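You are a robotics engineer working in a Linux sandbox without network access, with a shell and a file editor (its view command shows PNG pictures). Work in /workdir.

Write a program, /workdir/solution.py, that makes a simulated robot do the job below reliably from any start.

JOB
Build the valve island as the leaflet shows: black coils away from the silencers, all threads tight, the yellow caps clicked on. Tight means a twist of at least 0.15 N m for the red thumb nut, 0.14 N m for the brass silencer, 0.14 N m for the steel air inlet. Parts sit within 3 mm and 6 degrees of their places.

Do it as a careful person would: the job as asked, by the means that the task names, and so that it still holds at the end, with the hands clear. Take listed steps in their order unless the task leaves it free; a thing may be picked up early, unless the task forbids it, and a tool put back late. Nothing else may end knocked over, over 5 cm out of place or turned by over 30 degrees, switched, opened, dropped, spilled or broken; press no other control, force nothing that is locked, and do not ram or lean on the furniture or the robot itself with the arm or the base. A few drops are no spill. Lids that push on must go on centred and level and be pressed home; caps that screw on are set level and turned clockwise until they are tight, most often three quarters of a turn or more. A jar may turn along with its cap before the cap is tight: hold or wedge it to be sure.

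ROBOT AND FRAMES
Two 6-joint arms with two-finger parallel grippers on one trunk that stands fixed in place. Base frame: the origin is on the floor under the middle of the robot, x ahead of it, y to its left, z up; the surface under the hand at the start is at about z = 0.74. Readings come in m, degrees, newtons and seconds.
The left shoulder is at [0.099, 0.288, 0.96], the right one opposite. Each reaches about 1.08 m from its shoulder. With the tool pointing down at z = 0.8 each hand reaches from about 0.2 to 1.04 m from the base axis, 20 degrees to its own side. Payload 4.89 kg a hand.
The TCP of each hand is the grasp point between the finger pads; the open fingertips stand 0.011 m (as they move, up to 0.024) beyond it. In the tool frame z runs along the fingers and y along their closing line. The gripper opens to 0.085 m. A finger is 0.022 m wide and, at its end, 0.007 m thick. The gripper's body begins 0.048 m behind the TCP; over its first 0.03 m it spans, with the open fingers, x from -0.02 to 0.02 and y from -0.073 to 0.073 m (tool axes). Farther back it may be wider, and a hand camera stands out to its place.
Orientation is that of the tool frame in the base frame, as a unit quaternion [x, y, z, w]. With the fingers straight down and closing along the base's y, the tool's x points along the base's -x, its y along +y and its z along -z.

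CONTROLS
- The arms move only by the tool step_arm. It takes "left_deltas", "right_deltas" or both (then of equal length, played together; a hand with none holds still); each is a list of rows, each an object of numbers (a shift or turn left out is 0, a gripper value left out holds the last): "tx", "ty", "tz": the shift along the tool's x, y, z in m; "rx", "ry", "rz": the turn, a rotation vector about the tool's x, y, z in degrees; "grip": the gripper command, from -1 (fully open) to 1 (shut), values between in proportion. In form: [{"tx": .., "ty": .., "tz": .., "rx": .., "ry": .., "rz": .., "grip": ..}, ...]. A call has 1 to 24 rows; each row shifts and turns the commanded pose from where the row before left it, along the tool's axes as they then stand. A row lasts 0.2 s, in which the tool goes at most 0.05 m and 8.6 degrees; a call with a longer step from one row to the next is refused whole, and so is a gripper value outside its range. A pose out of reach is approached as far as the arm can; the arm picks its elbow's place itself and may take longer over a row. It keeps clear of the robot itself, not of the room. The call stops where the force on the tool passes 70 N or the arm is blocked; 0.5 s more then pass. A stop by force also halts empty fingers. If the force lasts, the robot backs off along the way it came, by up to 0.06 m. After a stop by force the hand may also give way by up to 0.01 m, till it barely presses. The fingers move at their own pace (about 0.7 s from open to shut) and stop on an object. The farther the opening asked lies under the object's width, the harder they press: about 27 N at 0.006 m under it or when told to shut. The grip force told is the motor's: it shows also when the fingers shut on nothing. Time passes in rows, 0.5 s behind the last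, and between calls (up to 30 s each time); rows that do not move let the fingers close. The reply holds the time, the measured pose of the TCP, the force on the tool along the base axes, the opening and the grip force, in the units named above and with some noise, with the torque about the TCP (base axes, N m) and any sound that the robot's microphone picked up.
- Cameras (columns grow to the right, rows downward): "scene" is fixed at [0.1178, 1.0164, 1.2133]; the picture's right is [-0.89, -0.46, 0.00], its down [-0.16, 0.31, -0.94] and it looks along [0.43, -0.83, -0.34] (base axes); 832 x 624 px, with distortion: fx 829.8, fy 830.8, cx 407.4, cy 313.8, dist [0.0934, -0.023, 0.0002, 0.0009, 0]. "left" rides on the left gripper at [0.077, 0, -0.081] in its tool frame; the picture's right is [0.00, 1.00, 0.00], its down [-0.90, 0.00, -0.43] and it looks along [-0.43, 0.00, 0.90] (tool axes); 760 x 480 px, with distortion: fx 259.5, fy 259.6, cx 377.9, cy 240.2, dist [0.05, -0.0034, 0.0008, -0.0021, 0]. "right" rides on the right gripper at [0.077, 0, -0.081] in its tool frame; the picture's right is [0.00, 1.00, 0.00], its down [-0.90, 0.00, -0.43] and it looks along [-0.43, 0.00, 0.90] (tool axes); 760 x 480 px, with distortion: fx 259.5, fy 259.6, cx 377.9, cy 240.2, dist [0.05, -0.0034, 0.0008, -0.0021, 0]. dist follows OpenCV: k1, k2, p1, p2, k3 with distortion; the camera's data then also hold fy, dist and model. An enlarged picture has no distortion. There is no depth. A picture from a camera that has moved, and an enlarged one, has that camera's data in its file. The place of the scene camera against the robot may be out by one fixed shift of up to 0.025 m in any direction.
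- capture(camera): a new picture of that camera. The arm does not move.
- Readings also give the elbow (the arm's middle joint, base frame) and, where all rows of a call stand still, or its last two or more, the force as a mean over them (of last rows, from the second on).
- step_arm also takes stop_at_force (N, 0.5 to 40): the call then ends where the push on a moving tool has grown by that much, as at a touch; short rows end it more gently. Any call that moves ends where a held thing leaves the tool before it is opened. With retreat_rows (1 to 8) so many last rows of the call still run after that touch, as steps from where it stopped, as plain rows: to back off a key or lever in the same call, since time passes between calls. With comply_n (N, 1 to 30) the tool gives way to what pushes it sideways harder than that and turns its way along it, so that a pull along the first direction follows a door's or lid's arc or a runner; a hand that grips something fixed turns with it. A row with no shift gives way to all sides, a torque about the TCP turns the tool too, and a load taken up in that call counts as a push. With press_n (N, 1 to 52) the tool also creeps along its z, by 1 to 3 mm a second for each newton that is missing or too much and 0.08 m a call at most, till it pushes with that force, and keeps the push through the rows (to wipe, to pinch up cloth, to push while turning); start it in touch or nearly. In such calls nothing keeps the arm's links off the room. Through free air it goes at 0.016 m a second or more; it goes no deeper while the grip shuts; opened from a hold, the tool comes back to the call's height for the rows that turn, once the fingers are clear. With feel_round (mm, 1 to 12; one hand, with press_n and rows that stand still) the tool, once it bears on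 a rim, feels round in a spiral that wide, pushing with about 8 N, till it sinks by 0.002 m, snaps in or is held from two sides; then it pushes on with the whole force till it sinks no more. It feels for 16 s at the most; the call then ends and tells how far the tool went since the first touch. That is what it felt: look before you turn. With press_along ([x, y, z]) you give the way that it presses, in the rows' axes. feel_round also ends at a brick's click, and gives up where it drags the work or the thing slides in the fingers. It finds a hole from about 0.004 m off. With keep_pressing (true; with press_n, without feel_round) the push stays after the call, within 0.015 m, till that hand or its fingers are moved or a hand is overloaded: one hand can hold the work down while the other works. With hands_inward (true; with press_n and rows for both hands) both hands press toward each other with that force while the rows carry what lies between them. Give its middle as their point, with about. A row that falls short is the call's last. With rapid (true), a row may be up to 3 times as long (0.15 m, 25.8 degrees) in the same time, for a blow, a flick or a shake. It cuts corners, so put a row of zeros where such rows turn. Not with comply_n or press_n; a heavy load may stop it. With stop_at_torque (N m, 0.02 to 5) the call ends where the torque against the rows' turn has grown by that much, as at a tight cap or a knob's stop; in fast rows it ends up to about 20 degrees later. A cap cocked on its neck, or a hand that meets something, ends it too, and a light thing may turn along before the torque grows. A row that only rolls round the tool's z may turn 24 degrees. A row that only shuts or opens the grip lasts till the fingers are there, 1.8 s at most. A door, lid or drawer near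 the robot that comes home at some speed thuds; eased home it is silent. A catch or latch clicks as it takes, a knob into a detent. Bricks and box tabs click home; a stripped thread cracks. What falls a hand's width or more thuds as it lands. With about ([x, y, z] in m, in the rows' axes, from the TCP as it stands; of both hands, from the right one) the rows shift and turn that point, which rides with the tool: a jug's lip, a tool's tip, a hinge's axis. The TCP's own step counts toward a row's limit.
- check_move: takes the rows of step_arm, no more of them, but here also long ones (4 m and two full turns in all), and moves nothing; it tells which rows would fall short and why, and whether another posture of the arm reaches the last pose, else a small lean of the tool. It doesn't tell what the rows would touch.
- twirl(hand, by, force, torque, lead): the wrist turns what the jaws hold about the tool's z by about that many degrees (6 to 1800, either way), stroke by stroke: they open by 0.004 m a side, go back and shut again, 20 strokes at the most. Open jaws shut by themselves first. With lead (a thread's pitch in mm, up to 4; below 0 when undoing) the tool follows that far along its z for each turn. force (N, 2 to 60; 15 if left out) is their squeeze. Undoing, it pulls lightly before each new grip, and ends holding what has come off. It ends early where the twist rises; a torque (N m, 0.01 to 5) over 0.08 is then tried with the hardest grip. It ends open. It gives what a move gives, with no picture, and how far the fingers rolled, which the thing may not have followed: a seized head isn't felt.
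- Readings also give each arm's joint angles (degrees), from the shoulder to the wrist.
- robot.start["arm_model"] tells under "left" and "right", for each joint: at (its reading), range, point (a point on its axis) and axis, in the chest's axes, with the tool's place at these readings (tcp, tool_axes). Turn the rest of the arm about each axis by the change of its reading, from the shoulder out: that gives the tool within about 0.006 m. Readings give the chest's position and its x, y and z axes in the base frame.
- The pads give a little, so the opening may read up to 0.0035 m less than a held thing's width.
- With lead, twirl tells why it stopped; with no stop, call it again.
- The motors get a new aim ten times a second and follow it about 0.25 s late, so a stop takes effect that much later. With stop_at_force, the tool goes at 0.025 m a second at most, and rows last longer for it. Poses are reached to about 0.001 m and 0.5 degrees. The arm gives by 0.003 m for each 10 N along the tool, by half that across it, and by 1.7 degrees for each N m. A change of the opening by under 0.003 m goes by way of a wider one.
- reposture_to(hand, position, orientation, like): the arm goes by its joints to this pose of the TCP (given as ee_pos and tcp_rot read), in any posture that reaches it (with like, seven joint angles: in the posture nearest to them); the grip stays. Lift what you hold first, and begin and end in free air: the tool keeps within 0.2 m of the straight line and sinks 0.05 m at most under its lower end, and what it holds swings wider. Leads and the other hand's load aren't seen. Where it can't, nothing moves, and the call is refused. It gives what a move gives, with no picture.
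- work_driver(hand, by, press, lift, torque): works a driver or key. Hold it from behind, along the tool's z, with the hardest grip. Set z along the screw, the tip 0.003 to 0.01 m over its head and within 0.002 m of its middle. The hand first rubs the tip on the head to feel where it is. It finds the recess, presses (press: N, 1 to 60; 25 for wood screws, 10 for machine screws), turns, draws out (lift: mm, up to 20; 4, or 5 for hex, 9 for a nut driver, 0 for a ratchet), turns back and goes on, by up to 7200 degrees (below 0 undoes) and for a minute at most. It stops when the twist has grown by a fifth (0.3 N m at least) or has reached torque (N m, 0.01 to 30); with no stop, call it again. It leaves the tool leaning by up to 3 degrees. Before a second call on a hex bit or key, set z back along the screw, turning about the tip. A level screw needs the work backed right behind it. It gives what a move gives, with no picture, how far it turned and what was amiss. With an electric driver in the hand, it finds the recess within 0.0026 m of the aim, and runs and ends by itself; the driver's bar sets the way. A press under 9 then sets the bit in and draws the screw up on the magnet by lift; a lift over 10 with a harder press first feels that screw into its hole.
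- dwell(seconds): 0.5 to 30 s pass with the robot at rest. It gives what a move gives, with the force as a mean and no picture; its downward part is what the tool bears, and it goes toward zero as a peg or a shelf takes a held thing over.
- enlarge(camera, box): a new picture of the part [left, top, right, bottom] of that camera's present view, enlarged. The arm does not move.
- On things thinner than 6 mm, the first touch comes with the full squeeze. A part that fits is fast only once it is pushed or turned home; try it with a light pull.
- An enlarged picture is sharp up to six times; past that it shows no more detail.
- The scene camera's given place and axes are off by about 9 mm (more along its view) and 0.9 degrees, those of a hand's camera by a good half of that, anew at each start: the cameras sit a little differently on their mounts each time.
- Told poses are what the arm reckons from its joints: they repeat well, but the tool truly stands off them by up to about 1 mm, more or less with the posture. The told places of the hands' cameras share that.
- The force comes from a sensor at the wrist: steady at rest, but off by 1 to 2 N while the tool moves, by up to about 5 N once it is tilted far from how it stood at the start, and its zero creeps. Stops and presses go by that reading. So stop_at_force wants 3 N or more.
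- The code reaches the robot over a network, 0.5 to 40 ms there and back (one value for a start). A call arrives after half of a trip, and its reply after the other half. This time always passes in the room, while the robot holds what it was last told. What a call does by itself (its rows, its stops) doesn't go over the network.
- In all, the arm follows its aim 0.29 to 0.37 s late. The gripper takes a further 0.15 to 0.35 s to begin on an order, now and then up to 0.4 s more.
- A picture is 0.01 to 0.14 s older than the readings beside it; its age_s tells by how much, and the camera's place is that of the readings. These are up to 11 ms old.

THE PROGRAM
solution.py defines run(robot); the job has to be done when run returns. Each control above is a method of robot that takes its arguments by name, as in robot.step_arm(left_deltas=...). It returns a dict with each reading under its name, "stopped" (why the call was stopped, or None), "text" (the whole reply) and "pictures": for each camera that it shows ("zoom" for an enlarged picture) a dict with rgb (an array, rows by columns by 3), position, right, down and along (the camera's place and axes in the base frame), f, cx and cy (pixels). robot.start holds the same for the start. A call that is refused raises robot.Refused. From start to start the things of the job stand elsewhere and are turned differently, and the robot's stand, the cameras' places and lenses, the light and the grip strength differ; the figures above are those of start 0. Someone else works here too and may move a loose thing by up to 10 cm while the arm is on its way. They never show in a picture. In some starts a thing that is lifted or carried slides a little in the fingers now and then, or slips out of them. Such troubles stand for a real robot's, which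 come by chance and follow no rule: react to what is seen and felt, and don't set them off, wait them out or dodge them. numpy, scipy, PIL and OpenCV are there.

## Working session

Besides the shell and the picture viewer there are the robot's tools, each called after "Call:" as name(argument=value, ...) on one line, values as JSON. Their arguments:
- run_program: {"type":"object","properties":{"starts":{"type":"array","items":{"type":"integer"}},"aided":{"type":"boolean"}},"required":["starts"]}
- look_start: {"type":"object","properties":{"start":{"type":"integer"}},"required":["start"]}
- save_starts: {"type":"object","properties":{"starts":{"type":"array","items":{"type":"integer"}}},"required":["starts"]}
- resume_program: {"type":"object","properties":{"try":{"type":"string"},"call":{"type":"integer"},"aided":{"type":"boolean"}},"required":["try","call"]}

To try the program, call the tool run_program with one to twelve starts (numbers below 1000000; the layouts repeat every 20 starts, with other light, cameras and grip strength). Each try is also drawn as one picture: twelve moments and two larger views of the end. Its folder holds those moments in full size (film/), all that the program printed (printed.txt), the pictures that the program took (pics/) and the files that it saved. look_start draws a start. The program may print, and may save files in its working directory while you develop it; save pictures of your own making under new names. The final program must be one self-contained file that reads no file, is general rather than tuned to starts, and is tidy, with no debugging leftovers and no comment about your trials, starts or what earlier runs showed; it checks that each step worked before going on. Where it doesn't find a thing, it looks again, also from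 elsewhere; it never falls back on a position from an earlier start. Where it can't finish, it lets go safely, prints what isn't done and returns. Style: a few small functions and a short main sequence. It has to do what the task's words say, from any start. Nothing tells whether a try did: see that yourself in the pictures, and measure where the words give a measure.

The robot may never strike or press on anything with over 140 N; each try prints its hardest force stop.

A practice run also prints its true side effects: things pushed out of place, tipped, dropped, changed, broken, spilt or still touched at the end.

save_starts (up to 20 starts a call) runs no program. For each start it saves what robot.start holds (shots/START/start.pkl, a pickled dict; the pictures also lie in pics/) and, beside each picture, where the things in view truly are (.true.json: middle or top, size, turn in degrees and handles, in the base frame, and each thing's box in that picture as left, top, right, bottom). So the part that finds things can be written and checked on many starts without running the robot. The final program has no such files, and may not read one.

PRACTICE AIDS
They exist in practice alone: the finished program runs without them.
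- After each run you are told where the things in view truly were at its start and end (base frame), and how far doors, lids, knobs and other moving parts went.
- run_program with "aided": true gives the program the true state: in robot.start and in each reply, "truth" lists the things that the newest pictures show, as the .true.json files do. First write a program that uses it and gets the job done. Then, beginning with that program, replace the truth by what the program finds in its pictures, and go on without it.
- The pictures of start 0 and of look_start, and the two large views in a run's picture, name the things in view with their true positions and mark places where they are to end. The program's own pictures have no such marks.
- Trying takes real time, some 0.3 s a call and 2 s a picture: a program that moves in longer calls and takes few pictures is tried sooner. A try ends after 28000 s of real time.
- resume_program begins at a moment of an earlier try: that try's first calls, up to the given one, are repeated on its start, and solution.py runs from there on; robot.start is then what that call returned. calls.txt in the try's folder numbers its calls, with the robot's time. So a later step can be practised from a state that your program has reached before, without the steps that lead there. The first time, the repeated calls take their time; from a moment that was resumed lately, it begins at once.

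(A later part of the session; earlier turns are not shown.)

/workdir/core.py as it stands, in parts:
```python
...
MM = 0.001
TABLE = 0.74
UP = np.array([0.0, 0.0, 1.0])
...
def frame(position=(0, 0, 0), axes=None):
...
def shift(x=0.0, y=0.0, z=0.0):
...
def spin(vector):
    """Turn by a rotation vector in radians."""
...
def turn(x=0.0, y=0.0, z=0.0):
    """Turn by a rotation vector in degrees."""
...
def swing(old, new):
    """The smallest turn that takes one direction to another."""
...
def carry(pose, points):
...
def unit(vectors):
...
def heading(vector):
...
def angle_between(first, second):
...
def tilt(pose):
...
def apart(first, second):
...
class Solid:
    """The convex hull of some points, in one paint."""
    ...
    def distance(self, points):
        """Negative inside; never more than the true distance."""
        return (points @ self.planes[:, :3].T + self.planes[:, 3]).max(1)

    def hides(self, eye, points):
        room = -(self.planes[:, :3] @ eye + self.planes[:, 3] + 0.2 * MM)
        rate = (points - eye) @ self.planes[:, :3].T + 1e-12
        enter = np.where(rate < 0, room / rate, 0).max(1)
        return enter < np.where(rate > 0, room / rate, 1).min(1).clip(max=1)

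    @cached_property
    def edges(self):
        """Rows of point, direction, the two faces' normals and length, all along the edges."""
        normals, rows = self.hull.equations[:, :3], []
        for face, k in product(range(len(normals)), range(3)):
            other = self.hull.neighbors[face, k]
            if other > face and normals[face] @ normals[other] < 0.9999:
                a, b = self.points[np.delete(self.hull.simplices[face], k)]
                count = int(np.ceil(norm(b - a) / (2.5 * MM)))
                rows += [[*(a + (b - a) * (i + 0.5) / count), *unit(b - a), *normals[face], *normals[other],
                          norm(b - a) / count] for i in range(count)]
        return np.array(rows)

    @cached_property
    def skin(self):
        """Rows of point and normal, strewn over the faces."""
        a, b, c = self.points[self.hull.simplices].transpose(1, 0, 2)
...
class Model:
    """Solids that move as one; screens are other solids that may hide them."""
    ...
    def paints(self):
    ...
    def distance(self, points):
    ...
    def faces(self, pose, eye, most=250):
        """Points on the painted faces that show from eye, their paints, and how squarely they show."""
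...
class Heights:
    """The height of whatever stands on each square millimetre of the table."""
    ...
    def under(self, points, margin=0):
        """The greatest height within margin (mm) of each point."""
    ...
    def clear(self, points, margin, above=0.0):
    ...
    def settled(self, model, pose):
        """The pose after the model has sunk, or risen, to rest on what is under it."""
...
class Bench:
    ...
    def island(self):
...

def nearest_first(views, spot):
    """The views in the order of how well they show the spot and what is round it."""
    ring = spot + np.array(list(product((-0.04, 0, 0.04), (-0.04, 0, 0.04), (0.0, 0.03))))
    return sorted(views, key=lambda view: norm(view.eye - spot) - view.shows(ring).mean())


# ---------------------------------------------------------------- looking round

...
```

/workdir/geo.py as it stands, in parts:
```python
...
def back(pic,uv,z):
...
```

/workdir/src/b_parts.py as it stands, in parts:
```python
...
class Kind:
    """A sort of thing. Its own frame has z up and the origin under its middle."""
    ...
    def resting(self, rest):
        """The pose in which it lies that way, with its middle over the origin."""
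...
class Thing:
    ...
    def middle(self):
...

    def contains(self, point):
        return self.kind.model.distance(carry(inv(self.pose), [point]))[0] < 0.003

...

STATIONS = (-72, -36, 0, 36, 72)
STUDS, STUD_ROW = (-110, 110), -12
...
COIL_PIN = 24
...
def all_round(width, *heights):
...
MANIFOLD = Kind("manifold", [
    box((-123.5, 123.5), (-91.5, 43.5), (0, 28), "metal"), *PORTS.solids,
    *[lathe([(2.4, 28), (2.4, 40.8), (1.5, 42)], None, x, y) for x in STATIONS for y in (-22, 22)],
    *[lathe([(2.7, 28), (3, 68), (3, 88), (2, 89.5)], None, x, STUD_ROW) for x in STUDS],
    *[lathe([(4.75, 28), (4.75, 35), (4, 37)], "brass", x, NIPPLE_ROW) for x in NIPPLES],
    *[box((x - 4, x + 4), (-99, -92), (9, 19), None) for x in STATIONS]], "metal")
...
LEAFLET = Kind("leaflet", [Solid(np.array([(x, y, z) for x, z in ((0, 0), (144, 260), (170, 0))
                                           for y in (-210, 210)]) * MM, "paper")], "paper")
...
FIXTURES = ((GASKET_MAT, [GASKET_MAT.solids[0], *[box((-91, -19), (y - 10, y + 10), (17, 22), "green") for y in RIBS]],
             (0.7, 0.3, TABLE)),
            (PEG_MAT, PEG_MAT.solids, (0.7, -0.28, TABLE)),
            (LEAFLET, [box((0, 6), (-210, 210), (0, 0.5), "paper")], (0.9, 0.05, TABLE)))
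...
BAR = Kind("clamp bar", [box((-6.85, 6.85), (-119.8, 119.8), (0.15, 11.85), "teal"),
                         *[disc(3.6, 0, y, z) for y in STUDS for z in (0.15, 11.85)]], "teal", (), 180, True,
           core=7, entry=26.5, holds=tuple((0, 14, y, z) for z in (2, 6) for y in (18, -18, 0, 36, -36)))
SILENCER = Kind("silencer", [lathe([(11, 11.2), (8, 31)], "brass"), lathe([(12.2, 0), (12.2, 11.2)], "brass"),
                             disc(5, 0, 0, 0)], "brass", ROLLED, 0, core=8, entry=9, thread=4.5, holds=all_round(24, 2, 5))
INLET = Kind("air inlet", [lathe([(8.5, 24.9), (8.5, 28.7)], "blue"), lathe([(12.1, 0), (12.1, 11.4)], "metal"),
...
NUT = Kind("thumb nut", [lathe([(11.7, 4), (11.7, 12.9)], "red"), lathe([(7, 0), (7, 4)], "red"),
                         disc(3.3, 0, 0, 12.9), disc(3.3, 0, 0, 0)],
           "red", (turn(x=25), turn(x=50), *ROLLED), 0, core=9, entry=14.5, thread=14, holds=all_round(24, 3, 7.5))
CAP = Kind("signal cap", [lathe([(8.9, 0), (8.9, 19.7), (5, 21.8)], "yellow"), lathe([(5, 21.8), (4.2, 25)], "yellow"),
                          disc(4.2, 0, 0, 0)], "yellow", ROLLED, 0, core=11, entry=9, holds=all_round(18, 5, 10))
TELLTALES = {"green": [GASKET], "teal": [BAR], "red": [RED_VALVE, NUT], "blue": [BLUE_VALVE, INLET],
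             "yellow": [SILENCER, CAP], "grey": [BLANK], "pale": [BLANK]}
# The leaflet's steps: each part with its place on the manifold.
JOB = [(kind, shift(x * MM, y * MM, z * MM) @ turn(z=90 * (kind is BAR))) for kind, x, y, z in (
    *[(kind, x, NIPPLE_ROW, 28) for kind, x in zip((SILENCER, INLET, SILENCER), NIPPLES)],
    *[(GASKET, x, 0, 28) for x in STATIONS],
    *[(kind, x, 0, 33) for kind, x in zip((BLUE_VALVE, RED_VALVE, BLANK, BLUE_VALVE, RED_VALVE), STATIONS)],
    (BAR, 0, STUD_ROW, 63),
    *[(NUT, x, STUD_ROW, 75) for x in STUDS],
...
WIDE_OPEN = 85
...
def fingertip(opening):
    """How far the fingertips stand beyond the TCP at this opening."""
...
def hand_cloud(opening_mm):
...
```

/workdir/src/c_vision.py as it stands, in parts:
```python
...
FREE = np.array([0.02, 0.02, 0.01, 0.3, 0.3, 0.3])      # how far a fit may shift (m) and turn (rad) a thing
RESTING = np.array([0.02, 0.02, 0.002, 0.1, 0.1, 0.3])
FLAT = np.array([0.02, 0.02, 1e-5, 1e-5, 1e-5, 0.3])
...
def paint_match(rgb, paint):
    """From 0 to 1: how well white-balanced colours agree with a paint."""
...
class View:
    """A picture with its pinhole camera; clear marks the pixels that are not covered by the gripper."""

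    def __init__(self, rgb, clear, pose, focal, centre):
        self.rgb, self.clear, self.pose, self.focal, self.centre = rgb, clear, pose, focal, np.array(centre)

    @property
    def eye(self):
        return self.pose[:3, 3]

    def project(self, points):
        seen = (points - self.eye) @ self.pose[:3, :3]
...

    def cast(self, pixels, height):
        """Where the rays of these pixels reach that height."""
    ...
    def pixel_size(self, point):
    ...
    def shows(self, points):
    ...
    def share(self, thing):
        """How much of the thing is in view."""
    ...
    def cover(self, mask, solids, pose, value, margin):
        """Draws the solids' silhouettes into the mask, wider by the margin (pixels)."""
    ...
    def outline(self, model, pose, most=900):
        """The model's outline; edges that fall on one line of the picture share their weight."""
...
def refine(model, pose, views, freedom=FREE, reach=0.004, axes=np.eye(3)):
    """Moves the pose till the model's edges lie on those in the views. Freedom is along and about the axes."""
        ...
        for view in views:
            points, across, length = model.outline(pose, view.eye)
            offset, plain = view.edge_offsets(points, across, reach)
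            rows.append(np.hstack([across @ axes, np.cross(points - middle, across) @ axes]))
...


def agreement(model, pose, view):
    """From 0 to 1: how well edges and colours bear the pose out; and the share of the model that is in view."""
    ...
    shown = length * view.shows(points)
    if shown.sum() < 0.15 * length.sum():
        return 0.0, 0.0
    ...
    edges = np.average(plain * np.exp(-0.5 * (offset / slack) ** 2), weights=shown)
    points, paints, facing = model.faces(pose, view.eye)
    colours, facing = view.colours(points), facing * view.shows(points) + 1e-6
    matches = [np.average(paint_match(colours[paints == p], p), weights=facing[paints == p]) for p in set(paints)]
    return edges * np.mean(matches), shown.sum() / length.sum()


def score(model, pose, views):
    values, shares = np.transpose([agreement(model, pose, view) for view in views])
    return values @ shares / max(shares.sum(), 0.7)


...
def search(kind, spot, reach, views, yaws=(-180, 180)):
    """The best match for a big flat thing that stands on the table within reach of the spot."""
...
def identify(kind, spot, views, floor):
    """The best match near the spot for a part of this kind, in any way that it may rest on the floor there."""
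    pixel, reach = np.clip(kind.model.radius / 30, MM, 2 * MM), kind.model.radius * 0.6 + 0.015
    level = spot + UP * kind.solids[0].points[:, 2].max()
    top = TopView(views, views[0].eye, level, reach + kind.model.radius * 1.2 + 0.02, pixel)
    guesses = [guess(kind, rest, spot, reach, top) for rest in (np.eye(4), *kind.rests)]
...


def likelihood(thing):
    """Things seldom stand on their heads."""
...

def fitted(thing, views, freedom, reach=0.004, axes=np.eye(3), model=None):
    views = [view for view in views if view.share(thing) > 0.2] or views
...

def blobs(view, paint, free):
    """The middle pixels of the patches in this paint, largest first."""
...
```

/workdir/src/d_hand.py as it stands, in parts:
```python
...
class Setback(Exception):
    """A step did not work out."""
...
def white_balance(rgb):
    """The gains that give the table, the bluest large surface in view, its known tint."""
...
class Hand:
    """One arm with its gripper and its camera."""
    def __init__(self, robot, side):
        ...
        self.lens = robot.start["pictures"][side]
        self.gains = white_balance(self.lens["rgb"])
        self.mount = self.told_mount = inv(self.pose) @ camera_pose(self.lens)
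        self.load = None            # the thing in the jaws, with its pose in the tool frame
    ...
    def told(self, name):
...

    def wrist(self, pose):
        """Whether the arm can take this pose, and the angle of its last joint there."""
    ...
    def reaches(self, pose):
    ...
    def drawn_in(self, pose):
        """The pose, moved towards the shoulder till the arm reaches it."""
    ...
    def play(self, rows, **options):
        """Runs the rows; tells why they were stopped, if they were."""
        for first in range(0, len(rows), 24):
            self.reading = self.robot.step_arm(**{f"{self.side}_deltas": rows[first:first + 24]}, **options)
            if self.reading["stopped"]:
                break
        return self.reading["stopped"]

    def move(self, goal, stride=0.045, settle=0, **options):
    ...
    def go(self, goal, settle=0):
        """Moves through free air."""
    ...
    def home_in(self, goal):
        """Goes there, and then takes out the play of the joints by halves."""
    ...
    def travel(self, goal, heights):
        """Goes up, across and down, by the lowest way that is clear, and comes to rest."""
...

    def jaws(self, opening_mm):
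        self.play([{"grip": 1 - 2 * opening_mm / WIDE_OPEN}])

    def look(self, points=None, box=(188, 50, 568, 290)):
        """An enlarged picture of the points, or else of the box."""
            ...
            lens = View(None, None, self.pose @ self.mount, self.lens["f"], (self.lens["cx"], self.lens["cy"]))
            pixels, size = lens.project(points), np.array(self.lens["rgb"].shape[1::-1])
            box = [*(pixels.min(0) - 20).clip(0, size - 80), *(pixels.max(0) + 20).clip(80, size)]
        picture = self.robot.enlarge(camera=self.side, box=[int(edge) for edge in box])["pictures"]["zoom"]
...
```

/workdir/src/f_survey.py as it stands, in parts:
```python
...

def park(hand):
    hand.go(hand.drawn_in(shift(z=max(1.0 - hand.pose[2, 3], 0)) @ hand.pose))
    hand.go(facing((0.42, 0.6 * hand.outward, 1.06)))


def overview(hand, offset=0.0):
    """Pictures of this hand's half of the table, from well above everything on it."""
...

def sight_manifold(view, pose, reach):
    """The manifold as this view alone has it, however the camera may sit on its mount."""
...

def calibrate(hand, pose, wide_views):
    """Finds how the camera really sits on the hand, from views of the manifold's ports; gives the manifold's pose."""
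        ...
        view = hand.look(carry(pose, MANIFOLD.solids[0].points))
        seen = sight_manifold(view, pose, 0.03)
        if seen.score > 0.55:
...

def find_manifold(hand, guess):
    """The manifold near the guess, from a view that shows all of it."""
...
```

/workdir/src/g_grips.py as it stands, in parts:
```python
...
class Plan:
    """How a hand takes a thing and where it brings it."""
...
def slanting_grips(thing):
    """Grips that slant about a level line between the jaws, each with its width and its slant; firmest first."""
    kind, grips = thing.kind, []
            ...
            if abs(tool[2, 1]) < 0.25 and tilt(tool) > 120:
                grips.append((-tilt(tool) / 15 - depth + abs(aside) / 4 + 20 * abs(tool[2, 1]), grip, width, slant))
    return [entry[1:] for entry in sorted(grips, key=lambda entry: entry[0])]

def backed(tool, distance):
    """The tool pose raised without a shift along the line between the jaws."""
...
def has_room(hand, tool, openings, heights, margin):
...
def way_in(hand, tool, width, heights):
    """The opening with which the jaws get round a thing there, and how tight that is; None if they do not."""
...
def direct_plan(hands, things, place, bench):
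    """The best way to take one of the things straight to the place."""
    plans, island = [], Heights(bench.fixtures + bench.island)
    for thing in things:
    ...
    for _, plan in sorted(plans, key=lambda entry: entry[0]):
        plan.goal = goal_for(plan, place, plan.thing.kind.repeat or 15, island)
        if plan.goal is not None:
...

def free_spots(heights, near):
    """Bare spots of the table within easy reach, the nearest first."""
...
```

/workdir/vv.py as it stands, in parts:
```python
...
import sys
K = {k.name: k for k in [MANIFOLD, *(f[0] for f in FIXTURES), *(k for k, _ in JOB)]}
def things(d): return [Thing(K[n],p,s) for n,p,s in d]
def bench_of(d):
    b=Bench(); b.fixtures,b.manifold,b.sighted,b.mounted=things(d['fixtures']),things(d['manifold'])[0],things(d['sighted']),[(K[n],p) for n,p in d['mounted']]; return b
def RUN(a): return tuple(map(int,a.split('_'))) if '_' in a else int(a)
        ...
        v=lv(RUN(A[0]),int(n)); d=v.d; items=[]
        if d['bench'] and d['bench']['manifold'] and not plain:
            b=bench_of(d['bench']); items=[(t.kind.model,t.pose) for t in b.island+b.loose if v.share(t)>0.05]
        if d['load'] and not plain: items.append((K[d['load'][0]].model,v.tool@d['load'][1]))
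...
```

```bash
cd /workdir
python - <<'E'
p='src/b_parts.py'; s=open(p).read()
a=s.index('    def contains(self'); b=s.index('STATIONS = ')
s=s[:a]+'''    @cached_property
    def solids(self):
        return [Solid(carry(self.pose, solid.points), solid.paint) for solid in self.kind.solids]

    def contains(self, point):
        return self.kind.model.distance(carry(inv(self.pose), [point]))[0] < 0.003


'''+s[b:]
s=s.replace('''    @property
    def cloud(self):
        return carry(self.pose, self.kind.model.cloud)
''','''    @property
    def cloud(self):
        return carry(self.pose, self.kind.model.cloud)
''')
s=s.replace("all_round(24, 2, 5))","all_round(24, 3, 6))")
s=s.replace('''JOB = [(kind, shift(x * MM, y * MM, z * MM) @ turn(z=90 * (kind is BAR))) for kind, x, y, z in (''','''JOB = [Thing(kind, shift(x * MM, y * MM, z * MM) @ turn(z=90 * (kind is BAR))) for kind, x, y, z in (''')
open(p,'w').write(s)

p='src/c_vision.py'; s=open(p).read()
s=s.replace('''    points, paints, facing = model.faces(pose, view.eye)
    colours, facing = view.colours(points), facing * view.shows(points) + 1e-6
    matches = [np.average(paint_match(colours[paints == p], p), weights=facing[paints == p]) for p in set(paints)]
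    return edges * np.mean(matches), shown.sum() / length.sum()
''','''    points, paints, facing = model.faces(pose, view.eye)
    colours, facing = view.colours(points), facing * view.shows(points)
    matches = [np.average(paint_match(colours[paints == p], p), weights=facing[paints == p]) for p in set(paints[facing > 0])]
    return edges * np.mean(matches or 0), shown.sum() / length.sum()
''')
s=s.replace('''def score(model, pose, views):
    values, shares = np.transpose([agreement(model, pose, view) for view in views])
    return values @ shares / max(shares.sum(), 0.7)
''','''def score(model, pose, views, enough=0.7):
    """The mean agreement, marked down if less than enough of the model is in view."""
    values, shares = np.transpose([agreement(model, pose, view) for view in views])
    return values @ shares / max(shares.sum(), enough)
''').replace("if shown.sum() < 0.15 * length.sum():","if shown.sum() < 0.08 * length.sum():")
s=s.replace("points, across, length = model.outline(pose, view.eye)\n            offset","points, across, length = model.outline(pose, view.eye, 3000)\n            offset")
a=s.index('def fitted('); b=s.index('def blobs(')
s=s[:a]+'''def fitted(thing, views, freedom, reach=0.004, axes=np.eye(3)):
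    views = [view for view in views if view.share(thing) > 0.2] or views
    pose = refine(thing.kind.model, thing.pose, views, freedom, reach, axes)
    if not thing.kind.repeat:       # of a round thing's equal poses, the one with a level y
        pose = frame(pose[:3, 3]) @ turn(z=heading(pose[:, 2])) @ turn(y=tilt(pose))
    return Thing(thing.kind, pose, score(thing.kind.model, pose, views))


'''+s[b:]
open(p,'w').write(s)

p='src/d_hand.py'; s=open(p).read()
s=s.replace('''            self.reading = self.robot.step_arm(**{f"{self.side}_deltas": rows[first:first + 24]}, **options)
            if self.reading["stopped"]:
''','''            self.reading = self.robot.step_arm(**{f"{self.side}_deltas": rows[first:first + 24]}, **options)
            if self.load and not self.holds():
                raise Setback(f"the {self.load.kind.name} slipped out of the {self.side} hand")
            if self.reading["stopped"]:
''')
s=s.replace('''    def wrist(self, pose):''','''    def holds(self):
        return self.load and self.told("opening") > 0.008 and "left the tool" not in (self.reading["stopped"] or "")

    def wrist(self, pose):''')
s=s.replace('''    def jaws(self, opening_mm):
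        self.play([{"grip": 1 - 2 * opening_mm / WIDE_OPEN}])
''','''    def jaws(self, opening_mm):
        self.load = None
        self.play([{"grip": 1 - 2 * min(opening_mm / WIDE_OPEN, 1)}])
''')
open(p,'w').write(s)
E
cat > src/e_bench.py <<'E'


# ---------------------------------------------------------------- what is on the table

PLAIN = 0.35                    # the least score at which a thing counts as seen


class Bench:
    """What is known of the table: the fixtures, the island as far as it is built, and the loose parts."""

    def __init__(self, manifold):
        self.island, self.fixtures, self.sighted = manifold, [], []
        self.mounted = []           # with their poses on the island

    def lacking(self, kind):
        """How many parts of this kind are still to be mounted."""
        return sum(part.kind is kind for part in JOB[len(self.mounted):])

    @property
    def loose(self):
        """Of the things sighted, the likeliest, as many as there can be."""
        ranked = sorted(self.sighted, key=likelihood, reverse=True)
        return [thing for number, thing in enumerate(ranked)
                if sum(other.kind is thing.kind for other in ranked[:number]) < self.lacking(thing.kind)]

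    def floor(self):
        return Heights([*self.fixtures, self.island])

    def heights(self, without=None):
        return Heights([thing for thing in (*self.fixtures, self.island, *self.loose) if thing is not without])

    def find_fixtures(self, views):
        for kind, marks, spot in FIXTURES:
            found = search(Kind(kind.name, marks, kind.paint), np.array(spot), 0.2, nearest_first(views, spot), (-12, 13))
            self.fixtures.append(Thing(kind, found.pose, found.score))

    def unexplained(self, view, paint, known):
        """The pixels where a part in this paint could be that is not known yet."""
        free, mats = view.clear.copy(), self.fixtures[:2]
        floors = {"grey": [], "pale": mats}.get(paint, [*mats, self.island])
        for thing in (*self.fixtures[0 if paint in ("grey", "pale") else 2:], self.island, *known):
            margin = (0.015 if thing.kind is LEAFLET else 0.004) / max(view.pixel_size(thing.pose[:3, 3]), 0.2 * MM)
            view.cover(free, thing.kind.solids[thing in floors:], thing.pose, 0, int(margin))
        return free

    def update(self, views):
        """Finds afresh the loose parts that the views show, and gives them."""
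        shown = [thing for thing in self.sighted if max(view.share(thing) for view in views) > 0.8]
        unseen = self.sighted = [thing for thing in self.sighted if thing not in shown]
        floor, doubtful = self.floor(), set(unseen) - set(self.loose)
        table_middle = np.mean([mat.middle[1] for mat in self.fixtures[:2]])
        for (paint, kinds), view in product(TELLTALES.items(), views):
            kinds = [kind for kind in kinds if self.lacking(kind)]
            for pixel in blobs(view, paint, self.unexplained(view, paint, set(self.sighted) - doubtful)) if kinds else ():
                spot = view.cast(pixel, TABLE + 0.018)
                if abs(spot[1] - table_middle) < 0.58 and 0.25 < spot[0] < 1.15:
                    self.admit(max((identify(kind, spot, views, floor) for kind in kinds), key=likelihood))
        for thing in shown:
            self.admit(fitted(thing, nearest_first(views, thing.middle)[:3], RESTING))
            if self.lacking(thing.kind) and not any(other.contains(thing.middle) and other.score > 0.6 for other in self.sighted):
                self.admit(identify(thing.kind, thing.middle, views, floor))
        return [thing for thing in self.loose if thing not in unseen]

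    def admit(self, new):
        """Of things that claim one spot, the likeliest is kept."""
        rivals = [thing for thing in self.sighted if thing.contains(new.middle) or new.contains(thing.middle)]
        if new.score > PLAIN and all(likelihood(new) > likelihood(thing) for thing in rivals):
            self.sighted = [thing for thing in self.sighted if thing not in rivals] + [new]

    def refit_island(self, view, screens=()):
        model = Model(self.island.kind.solids, screens)
        pose = refine(model, self.island.pose, [view], FLAT, 0.003)
        self.island = Thing(self.island.kind, pose, score(model, pose, [view], 0.1))

    def refit_part(self, part, view, freedom, screens=()):
        """A part on the island as the view shows it, with its pose on the island."""
        model = Model(part.solids, [*self.island.kind.solids, *screens])
        pose = refine(model, self.island.pose, [view], freedom, 0.002)
        return Thing(part.kind, inv(self.island.pose) @ pose @ part.pose, score(model, pose, [view], 0.3))

    def add(self, part):
        self.mounted.append(part)
        self.island = Thing(Kind("island", self.island.kind.solids + part.solids, "metal"), self.island.pose)
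E
python - <<'E'
p='/workdir/src/c_vision.py'; s=open(p).read()
s=s.replace('''    pixel, reach = np.clip(kind.model.radius / 30, MM, 2 * MM), kind.model.radius * 0.6 + 0.015
''','''    pixel, reach = np.clip(kind.model.radius / 30, MM, 2 * MM), kind.model.radius * 0.6 + 0.015
    views, spot = nearest_first(views, spot)[:3], np.r_[spot[:2], floor.under(spot[None])]
''')
s=s.replace('''def likelihood(''','''def nearest_first(views, spot):
    """The views in the order of how well they show the spot and what is round it."""
    ring = spot + np.array(list(product((-0.04, 0, 0.04), (-0.04, 0, 0.04), (0.0, 0.03))))
    return sorted(views, key=lambda view: norm(view.eye - spot) - view.shows(ring).mean())


def likelihood(''')
open(p,'w').write(s)

p='/workdir/src/f_survey.py'; s=open(p).read()
a=s.index('def sight_manifold('); b=s.index('def calibrate(')
s=s[:a]+'''def sight(view, island, reach):
    """The island as this view alone has it, however the camera may sit on its mount."""
    yaw, loosely = heading(island.pose[:, 0]), FREE * (1, 1, 2, 0.07, 0.07, 1)
    spread = 4 if reach < 0.05 else 40
    found = search(island.kind, np.r_[island.middle[:2], TABLE], reach, [view], (yaw - spread, yaw + spread + 1))
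    return max((fitted(Thing(island.kind, frame(unit(view.eye - found.middle) * nearer) @ found.pose), [view], loosely, 0.006)
                for nearer in (-0.012, 0, 0.012)), key=lambda thing: thing.score)


'''+s[b:]
s=s.replace("sight_manifold(view, pose, 0.03)","sight(view, Thing(MANIFOLD, pose), 0.03)")
a=s.index('def find_manifold(')
s=s[:a]+'''def find_island(hand, island):
    """The island near where it is thought to be, from a view that shows all of it."""
    above = np.r_[island.middle[:2], 1.06] - (0.03, 0, 0)
    hand.go(hand.drawn_in(facing(above, heading(above - hand.base))), settle=2)
    found = sight(hand.look(box=(140, 0, 620, 300)), island, 0.12)
    return Thing(island.kind, frame(np.r_[found.pose[:2, 3], TABLE]) @ turn(z=heading(found.pose[:, 0])), found.score)


def survey(hands):
    """Looks the table over and calibrates the cameras on the manifold."""
    for hand in hands:
        park(hand)
    views = {hand: overview(hand) for hand in hands}
    spots = {hand: np.array([0.65, 0.1 * hand.outward, TABLE]) for hand in hands}
    bench = Bench(max((search(MANIFOLD, spot, 0.25, nearest_first(views[hand], spot)) for hand, spot in spots.items()),
                      key=lambda thing: thing.score))
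    for hand in hands:
        bench.island = Thing(MANIFOLD, calibrate(hand, find_island(hand, bench.island).pose, views[hand]))
        park(hand)
    views = sum(views.values(), [])
    bench.find_fixtures(views)
    bench.update(views)
    return bench
'''
s=s.replace('''def park(hand):
    hand.go(hand.drawn_in(shift(z=max(1.0 - hand.pose[2, 3], 0)) @ hand.pose))
    hand.go(facing((0.42, 0.6 * hand.outward, 1.06)))
''','''def rise(hand):
    """Up to where nothing on the table is in the way."""
    if hand.pose[2, 3] < 1.0:
        hand.go(hand.drawn_in(shift(z=1.02 - hand.pose[2, 3]) @ hand.pose))


def park(hand):
    aside = facing((0.42, 0.6 * hand.outward, 1.06))
    if apart(hand.pose, aside) > 0.02:
        rise(hand)
        hand.go(aside)
''').replace('''    above = np.r_[island.middle[:2], 1.06] - (0.03, 0, 0)
''','''    above = np.r_[island.middle[:2], 1.06] - (0.03, 0, 0)
    rise(hand)
''')
open(p,'w').write(s)

p='/workdir/src/g_grips.py'; s=open(p).read()
s=s.replace("plans, island = [], Heights(bench.fixtures + bench.island)","plans, floor = [], bench.floor()").replace("or 15, island)","or 15, floor)")
a=s.index('def free_spots(')
s=s[:a]+'''def free_spot(hand, kind, grip, width, rest, heights, near):
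    """A pose on the bare table, within easy reach, where the hand can set the thing down lying that way."""
    spots = np.array(list(product(np.arange(0.42, 0.72, 0.02), np.arange(-0.4, 0.41, 0.02), [TABLE])))
    spots = spots[heights.under(spots, 55) < TABLE + MM]
    for spot, yaw in product(spots[np.argsort(norm(spots - (0.55, near, TABLE), axis=1))][:100:10], range(0, 360, 30)):
        goal = frame(spot) @ turn(z=yaw) @ kind.resting(rest)
        if (has_room(hand, shift(z=MM) @ goal @ grip, (width, min(width + 14, WIDE_OPEN)), heights, 8)
                and heights.clear(carry(shift(z=MM) @ goal, kind.model.cloud), 15)):
            return goal


def staging_plan(hands, things, place, bench):
    """A way to set one of the things on a free spot: upright if that can be, else lying handier than it does."""
    for tipped, thing in product((0, 90, -90), things):
        heights, kind = bench.heights(without=thing), thing.kind
        for (grip, width), hand in product(slanting_grips(thing), hands):
            rest = spin(grip[:3, 1] * np.radians(tipped))
            lying = kind.resting(rest)
            if (tilt(rest @ grip) > 120 and carry(lying, kind.model.points)[:, 2].max() < 0.04
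                    and carry(lying @ grip, hand_cloud(width))[:, 2].min() > -MM):
                opening, _ = way_in(hand, thing.pose @ grip, width, heights)
                goal = opening and free_spot(hand, kind, grip, width, rest, heights, place[1, 3])
                if goal is not None:
                    return Plan(hand, thing, grip, width, opening, goal, final=False)


def best_plan(hands, things, place, bench):
    return direct_plan(hands, things, place, bench) or staging_plan(hands, things, place, bench)
'''
s=s.replace("grip, width, slant))\n    return [entry[1:]","grip, width))\n    return [entry[1:]").replace("each with its width and its slant; firmest first","each with its width; the firmest first")
open(p,'w').write(s)
E
cat > src/h_steps.py <<'E'


# ---------------------------------------------------------------- finding and taking a part

def around(point, half, below=0.02, above=0.02):
    return point + np.array(list(product((-half, half), (-half, half), (-below, above))))


def inspect(hand, bench, spot, half, yaw=0.0):
    """Finds afresh what lies round the spot, from two pictures a little apart, and gives it."""
    heights = bench.heights()
    hand.jaws(WIDE_OPEN)
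    for height, turned in product((0.07, 0.11, 0.15), (0, 45, -45, 90, -90, 180)):
        stand = hand.drawn_in(facing(spot + UP * (height + half / 2), yaw + turned))
        stands = [stand @ shift(y=np.copysign(0.07, (hand.base - stand[:3, 3]) @ stand[:3, 1])), stand]
        if all(hand.reaches(stand) and heights.clear(carry(stand, hand.cloud), 15, 0.02) for stand in stands):
            views = []
            for stand in stands:
                hand.travel(stand, heights)
                views.append(hand.look(around(spot, half)))
            return bench.update(views[::-1])
    raise Setback("no clear view")


def make_way(hands, hand):
    for other in hands:
        if other is not hand:
            park(other)


def choose(hands, bench, part, attempt):
    """A plan for a part of this kind that has just been seen from near."""
    place = bench.island.pose @ part.pose
    if not any(thing.kind is part.kind for thing in bench.loose):
        for hand in hands:
            park(hand)
        bench.update([view for hand in hands for view in overview(hand, 0.04 * (-1) ** attempt)])
    things = [thing for thing in bench.loose if thing.kind is part.kind]
    if not things:
        raise Setback(f"no {part.kind.name} is to be seen")
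    plan = best_plan(hands, things, place, bench)
    thing = plan.thing if plan else things[attempt % len(things)]
    hand = plan.hand if plan else min(hands, key=lambda hand: norm(hand.base - thing.middle))
    make_way(hands, hand)
    for half in (part.kind.model.radius + 0.035, part.kind.model.radius + 0.13):
        yaw = heading((thing.pose @ plan.grip)[:, 1]) - 90 if plan else 0
        things = [seen for seen in inspect(hand, bench, thing.middle, half, yaw) if seen.kind is part.kind]
        if things:
            plan = direct_plan([hand], things, place, bench) or best_plan(hands, things, place, bench)
            if not plan:
                raise Setback(f"no grip on the {part.kind.name} leaves room for the hand")
            make_way(hands, plan.hand)
            return plan
    raise Setback(f"the {part.kind.name} is not where it was")


def take(plan, bench):
    hand, thing = plan.hand, plan.thing
    tool = thing.pose @ plan.grip
    hand.jaws(plan.opening)
    hand.travel(backed(tool, 0.04), bench.heights())
    if hand.move(tool, 0.003, settle=1, stop_at_force=6):
        raise Setback(f"the fingers met something at the {thing.kind.name}")
    hand.jaws(0)
    if not -4 < hand.told("opening") / MM - plan.width < 2.5:
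        hand.jaws(plan.opening)
        raise Setback(f"the jaws missed the {thing.kind.name}")
    bench.sighted.remove(thing)
    hand.load = Thing(thing.kind, frame((inv(hand.pose) @ tool)[:3, 3] * (1, 0, 1)) @ inv(plan.grip))
    hand.go(backed(tool, 0.04))


def let_go(hand, spare):
    """Opens the jaws by so many millimetres and draws them back."""
    hand.jaws(hand.told("opening") / MM + spare)
    hand.move(backed(hand.pose, 0.05), 0.015)


def set_down(hand, bench, goal):
    kind, tool = hand.load.kind, goal @ inv(hand.load.pose)
    hand.travel(backed(tool, 0.03), bench.heights())
    hand.move(backed(tool, -0.003), 0.002, stop_at_force=4)
    bench.sighted.append(Thing(kind, goal, 1.0))
    let_go(hand, 14)


def recover(hand, bench):
    """Leaves the hand empty and in free air, and notes where its load has gone."""
    if hand.holds():
        kind, grip, width = hand.load.kind, inv(hand.load.pose), round(hand.told("opening") / MM)
        goal = free_spot(hand, kind, grip, width, frame(axes=(hand.pose @ hand.load.pose)[:3, :3]), bench.heights(), hand.pose[1, 3])
        if goal is not None:
            return set_down(hand, bench, goal)
    if hand.load:
        fallen = Thing(hand.load.kind, hand.pose @ hand.load.pose)
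        bench.sighted.append(Thing(fallen.kind, bench.floor().settled(fallen.kind.model, fallen.pose), 1.0))
        hand.load = None
    if hand.pose[2, 3] < 0.9:
        hand.move(hand.drawn_in(backed(hand.pose, 0.05)), 0.015)


# ---------------------------------------------------------------- mounting a part

IN_HAND = np.array([0.004, 0.0003, 0.002, 0.01, 0.15, 0.01])      # along and about the tool's axes


def refit_load(hand, view):
    """Finds how the load sits in the jaws, also if it has slid down or tipped."""
    kind, fits = hand.load.kind, []
    for down, tipped in product((0, 0.005, 0.01), (0, 12, -12)):
        pads = shift(z=fingertip(hand.told("opening")) - 0.005)
        guess = view.tool @ shift(z=down) @ pads @ turn(y=tipped) @ inv(pads) @ hand.load.pose
        fits.append(fitted(Thing(kind, guess), [view], IN_HAND, 0.004, view.tool[:3, :3]))
        if fits[0].score > 0.72:
            break
    load = max(fits, key=lambda fit: fit.score + 0.03 * (fit is fits[0]))
    if load.score < 0.5:
        raise Setback(f"the {kind.name} sits badly in the jaws")
    hand.load = Thing(kind, inv(view.tool) @ load.pose, load.score)
    return load


def aim(hand, bench, place):
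    """Sees the load and the island in one picture; gives the tool pose that brings the load to its place."""
    kind, goal = hand.load.kind, bench.island.pose @ place
    view = hand.look(np.vstack([carry(hand.pose, hand.load.cloud), carry(goal, kind.model.points),
                                around(goal[:3, 3], 0.05, 0.01, 0)]))
    load = refit_load(hand, view)
    screens = Thing(kind, inv(bench.island.pose) @ load.pose).solids
    bench.refit_island(view, screens)
    if bench.island.score < 0.4:
        return None
    if kind is CAP:
        valve = next(part for part in bench.mounted if part.contains(place[:3, 3] - 0.01 * UP))
        place = bench.refit_part(valve, view, FLAT, screens).pose @ shift(0, COIL_PIN * MM, 0.03)
    goal = bench.island.pose @ place
    if not kind.repeat:
        goal[:3, :3] = (swing(load.pose[:3, 2], UP) @ load.pose)[:3, :3]
    return goal @ inv(hand.load.pose)


def insert(hand, bench, place):
    """Lowers the load onto its pins, or onto the start of its thread; gives the tool pose with the part home."""
    kind, hover = hand.load.kind, hand.load.kind.entry * MM + 0.02
    tool = bench.island.pose @ place @ inv(hand.load.pose)
    for aside in (0, 0, 0.001, -0.001, 0):
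        hand.travel(hand.drawn_in(backed(tool, hover)), bench.heights())
        aimed = aim(hand, bench, place)
        if aimed is None:
            before, bench.island = bench.island.pose, find_island(hand, bench.island)
            tool = bench.island.pose @ inv(before) @ tool
            continue
        tool = aimed @ shift(aside)
        if tilt(tool) < (174 if kind.thread else 165) or not bench.floor().clear(carry(tool, hand_cloud(round(hand.told("opening") / MM))), 0, -0.002):
            raise Setback(f"the {kind.name} has slid too far in the jaws")
        hand.home_in(shift(z=kind.entry * MM + 0.002) @ tool)
        hand.move(shift(z=-0.004) @ tool, 0.0015, stop_at_force=8)
        if kind is CAP:
            note('cap first', (hand.pose - tool)[:3, 3] * 1e3)
            hand.move(shift(z=-0.008) @ tool, 0.001, stop_at_force=25)
        note('left', (hand.pose - tool)[:3, 3] * 1e3)
        if (hand.pose - tool)[2, 3] < (kind.thread + 1.5) * MM:
            return tool
        hand.go(shift(z=kind.entry * MM + 0.01) @ tool)
    raise Setback(f"the {kind.name} does not go on")


def tighten(hand, kind):
    hand.load, left = None, kind.thread / 1.5 * 360 + 500
    while left > 20:
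        hand.reading = hand.robot.twirl(hand=hand.side, by=min(left, 720), force=15, torque=0.22, lead=1.5)
        if kind is NUT:
            hand.look(around(hand.pose[:3, 3] - 0.02 * UP, 0.02))
        if hand.reading["stopped"]:
            return
        left -= max(hand.reading["fingers rolled"], 90)


def confirm(hand, bench, part):
    """Adds the part to the island if a picture shows it in its place."""
    place = bench.island.pose @ part.pose
    view = hand.look(np.vstack([carry(place, part.kind.model.points), around(place[:3, 3], 0.06, 0.01, 0)]))
    bench.refit_island(view, part.solids)
    seen = bench.refit_part(part, view, FLAT)
    note('confirm', round(bench.island.score, 2), round(seen.score, 2), (seen.middle - part.middle) * 1e3, angle_between(seen.pose, part.pose))
    if seen.score < 0.45 or norm(seen.middle - part.middle) > 0.002:
        bench.sighted.append(Thing(part.kind, place, 1.0))
        raise Setback(f"the {part.kind.name} does not sit in its place")
    bench.add(seen)


def mount(hands, bench, part):
    """Brings a part to its place, by way of a free spot if it needs a new grip, and tries again after a setback."""
    for attempt in range(8):
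        try:
            plan = choose(hands, bench, part, attempt)
            take(plan, bench)
            if not plan.final:
                set_down(plan.hand, bench, plan.goal)
                continue
            insert(plan.hand, bench, inv(bench.island.pose) @ plan.goal)
            if part.kind.thread:
                tighten(plan.hand, part.kind)
            let_go(plan.hand, 0 if part.kind.thread else 6)
            confirm(plan.hand, bench, part)
            return True
        except Setback as setback:
            print(f"Setback: {setback}.")
            for hand in hands:
                recover(hand, bench)
    return False


def run(robot):
    hands = [Hand(robot, "left"), Hand(robot, "right")]
    bench = survey(hands)
    for part in JOB:
        if not mount(hands, bench, part):
            break
    for hand in hands:
        park(hand)
    for part in JOB[len(bench.mounted):]:
        print(f"Not done: {part.kind.name}.")
E
cat > hook.py <<'E'


import pickle as _pk, time as _time
np.set_printoptions(precision=2, suppress=True, linewidth=170)
_print = print
_log = [None]
def note(*a):
    if not _log[0]: _log[0] = open('notes.txt', 'w')
    _print(*a, file=_log[0], flush=True)
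def print(*a, **k):
    _print(*a, **k); note('!!', *a)
_look, _n = Hand.look, [0]
def _saving(self, *a, **k):
    v = _look(self, *a, **k); v.n = _n[0]; _n[0] += 1
    _pk.dump(dict(jpg=cv2.imencode('.jpg', v.rgb.clip(0,255).round().astype(np.uint8), [1, 98, cv2.IMWRITE_JPEG_SAMPLING_FACTOR, cv2.IMWRITE_JPEG_SAMPLING_FACTOR_444])[1], clear=cv2.imencode('.png', v.clear)[1], pose=v.pose, focal=v.focal, centre=v.centre, tool=v.tool, side=self.side, mount=self.mount, opening=self.told('opening'), clock=self.reading['clock'],
        load=self.load and (self.load.kind.name, self.load.pose), bench=_B and _dump_bench(_B[0])), open(f'v{v.n:03d}.pkl', 'wb'))
    return v
Hand.look = _saving
_B = []
_binit = Bench.__init__
def _bi(self, m): _binit(self, m); _B[:] = [self]
Bench.__init__ = _bi
def _dump_bench(b):
    d = lambda ts: [(t.kind.name, t.pose, t.score) for t in ts if t]
    return dict(fixtures=d(b.fixtures), island=b.island.pose, sighted=d(b.sighted), mounted=d(b.mounted))
class Counting:
    def __init__(s, robot, n=0): s._r, s.n, s.start, s.Refused, s.clock = robot, n, robot.start, robot.Refused, 0; s.log = open('log.txt', 'w')
    def __getattr__(s, name):
        def call(**k):
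            s.n += 1; r = getattr(s._r, name)(**k)
            side = k.get('hand') or ('left' if 'left_deltas' in k else 'right')
            if name != 'enlarge':
                rows = k.get(side + '_deltas', []); s.clock = r['clock']
                o = {a: b for a, b in k.items() if 'deltas' not in a and a != 'hand'}
                rest = ' '.join(l for l in r['text'].splitlines() if not l.startswith(('left', 'right', 'clock', 'chest')))[:330]
                s.log.write(f"{s.n} {r['clock']:.1f} {side[0]} {name} n={len(rows)} {o or ''} pos {np.array(r[side + '_ee_pos']) * 1e3} F {r[side + '_ft_force']} M {r[side + '_moment']} open {r[side + '_opening'] * 1e3:.1f} | {rest}\n")
                if name == 'twirl' or 'sound' in rest or 'heard' in rest: note('   ', s.n, name, r[side + '_ee_pos'][2], rest)
            else: s.log.write(f'{s.n} picture v{_n[0]:03d}\n')
            s.log.flush()
            return r
        return call
def checkpoint(hands, bench, text=''):
    n = hands[0].robot.n
    _pk.dump(dict(n=n, bench=_dump_bench(bench), hands=[{k: (v and (v.kind.name, v.pose) if k == 'load' else {a: b for a, b in v.items() if a != 'pictures'} if k == 'reading' else {a: b for a, b in v.items() if a != 'rgb'} if k == 'lens' else v) for k, v in vars(h).items() if k != 'robot'} for h in hands]), open(f'cp{n}.pkl', 'wb'))
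    note(f'== cp{n} t={hands[0].robot.clock:.0f} cpu={_time.process_time():.0f} v{_n[0]} {text}')
def _wrap(name):
    def deco(g):
        f = globals()[name]; globals()[name] = lambda *a, **k: g(f, *a, **k)
    return deco
@_wrap('run')
def _(f, robot):
    f(Counting(robot)); note('END')
@_wrap('mount')
def _(f, hands, bench, part):
    checkpoint(hands, bench, f'step {len(bench.mounted)} {part.kind.name}'); return f(hands, bench, part)
@_wrap('take')
def _(f, plan, bench):
    t = plan.thing
    note(f'take {plan.hand.side} v{_n[0] - 1} {t.middle * 1e3} t{tilt(t.pose):.0f} s{t.score:.2f} w{plan.width}/{plan.opening} slant {180 - tilt(plan.grip):.0f} {"" if plan.final else "STAGE"}')
    return f(plan, bench)
@_wrap('aim')
def _(f, hand, bench, place):
    l0, i0 = hand.load, bench.island; r = f(hand, bench, place); l1, i1 = hand.load, bench.island
    note(f'aim v{_n[0] - 1} load {l1.score:.2f} {(l1.middle - l0.middle) * 1e3} pitch {np.degrees(l1.pose[0, 2] - l0.pose[0, 2]):.1f} island {i1.score:.2f} {(carry(i1.pose, place[:3, 3]) - carry(i0.pose, place[:3, 3]))[:2] * 1e3} {heading(i1.pose[:, 0]) - heading(i0.pose[:, 0]):.2f}')
    return r
E
python - <<'E'
p='/workdir/src/d_hand.py'; s=open(p).read()
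s=s.replace('''        self.gains = white_balance(self.lens["rgb"])
''','''        self.gains, self.size = white_balance(self.lens["rgb"]), np.array(self.lens["rgb"].shape[1::-1])
''').replace('''            pixels, size = lens.project(points), np.array(self.lens["rgb"].shape[1::-1])
            box = [*(pixels.min(0) - 20).clip(0, size - 80), *(pixels.max(0) + 20).clip(80, size)]''','''            pixels = lens.project(points)
            box = [*(pixels.min(0) - 20).clip(0, self.size - 80), *(pixels.max(0) + 20).clip(80, self.size)]''')
open(p,'w').write(s)
p='/workdir/vv.py'; s=open(p).read()
s=s.replace("*(k for k, _ in JOB)","*(p.kind for p in JOB)")
s=s.replace("""    b=Bench(); b.fixtures,b.manifold,b.sighted,b.mounted=things(d['fixtures']),things(d['manifold'])[0],things(d['sighted']),[(K[n],p) for n,p in d['mounted']]; return b""",
"""    b=Bench(Thing(MANIFOLD,d['island'] if 'island' in d else d['manifold'][0][1])); b.fixtures,b.sighted=things(d['fixtures']),things(d['sighted'])
    for t in things(d['mounted']): b.add(t)
    return b""").replace("d['bench'] and d['bench']['manifold'] and","d['bench'] and").replace("b.island+b.loose","[b.island]+b.loose")
open(p,'w').write(s)
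E
./build.sh hook.py; python -c "import solution"; python t8.py 12
```

```text
5  gaske: 72 72 71 71 71 bar: 72/t11 valve: 70/t9 58 nut: 85 84 valve: 64 62/t90 inlet: 71 silen: 69 61 cap: 70 66 64 63 block: 66 48/e58/t12 46/e310/t16 24s
```

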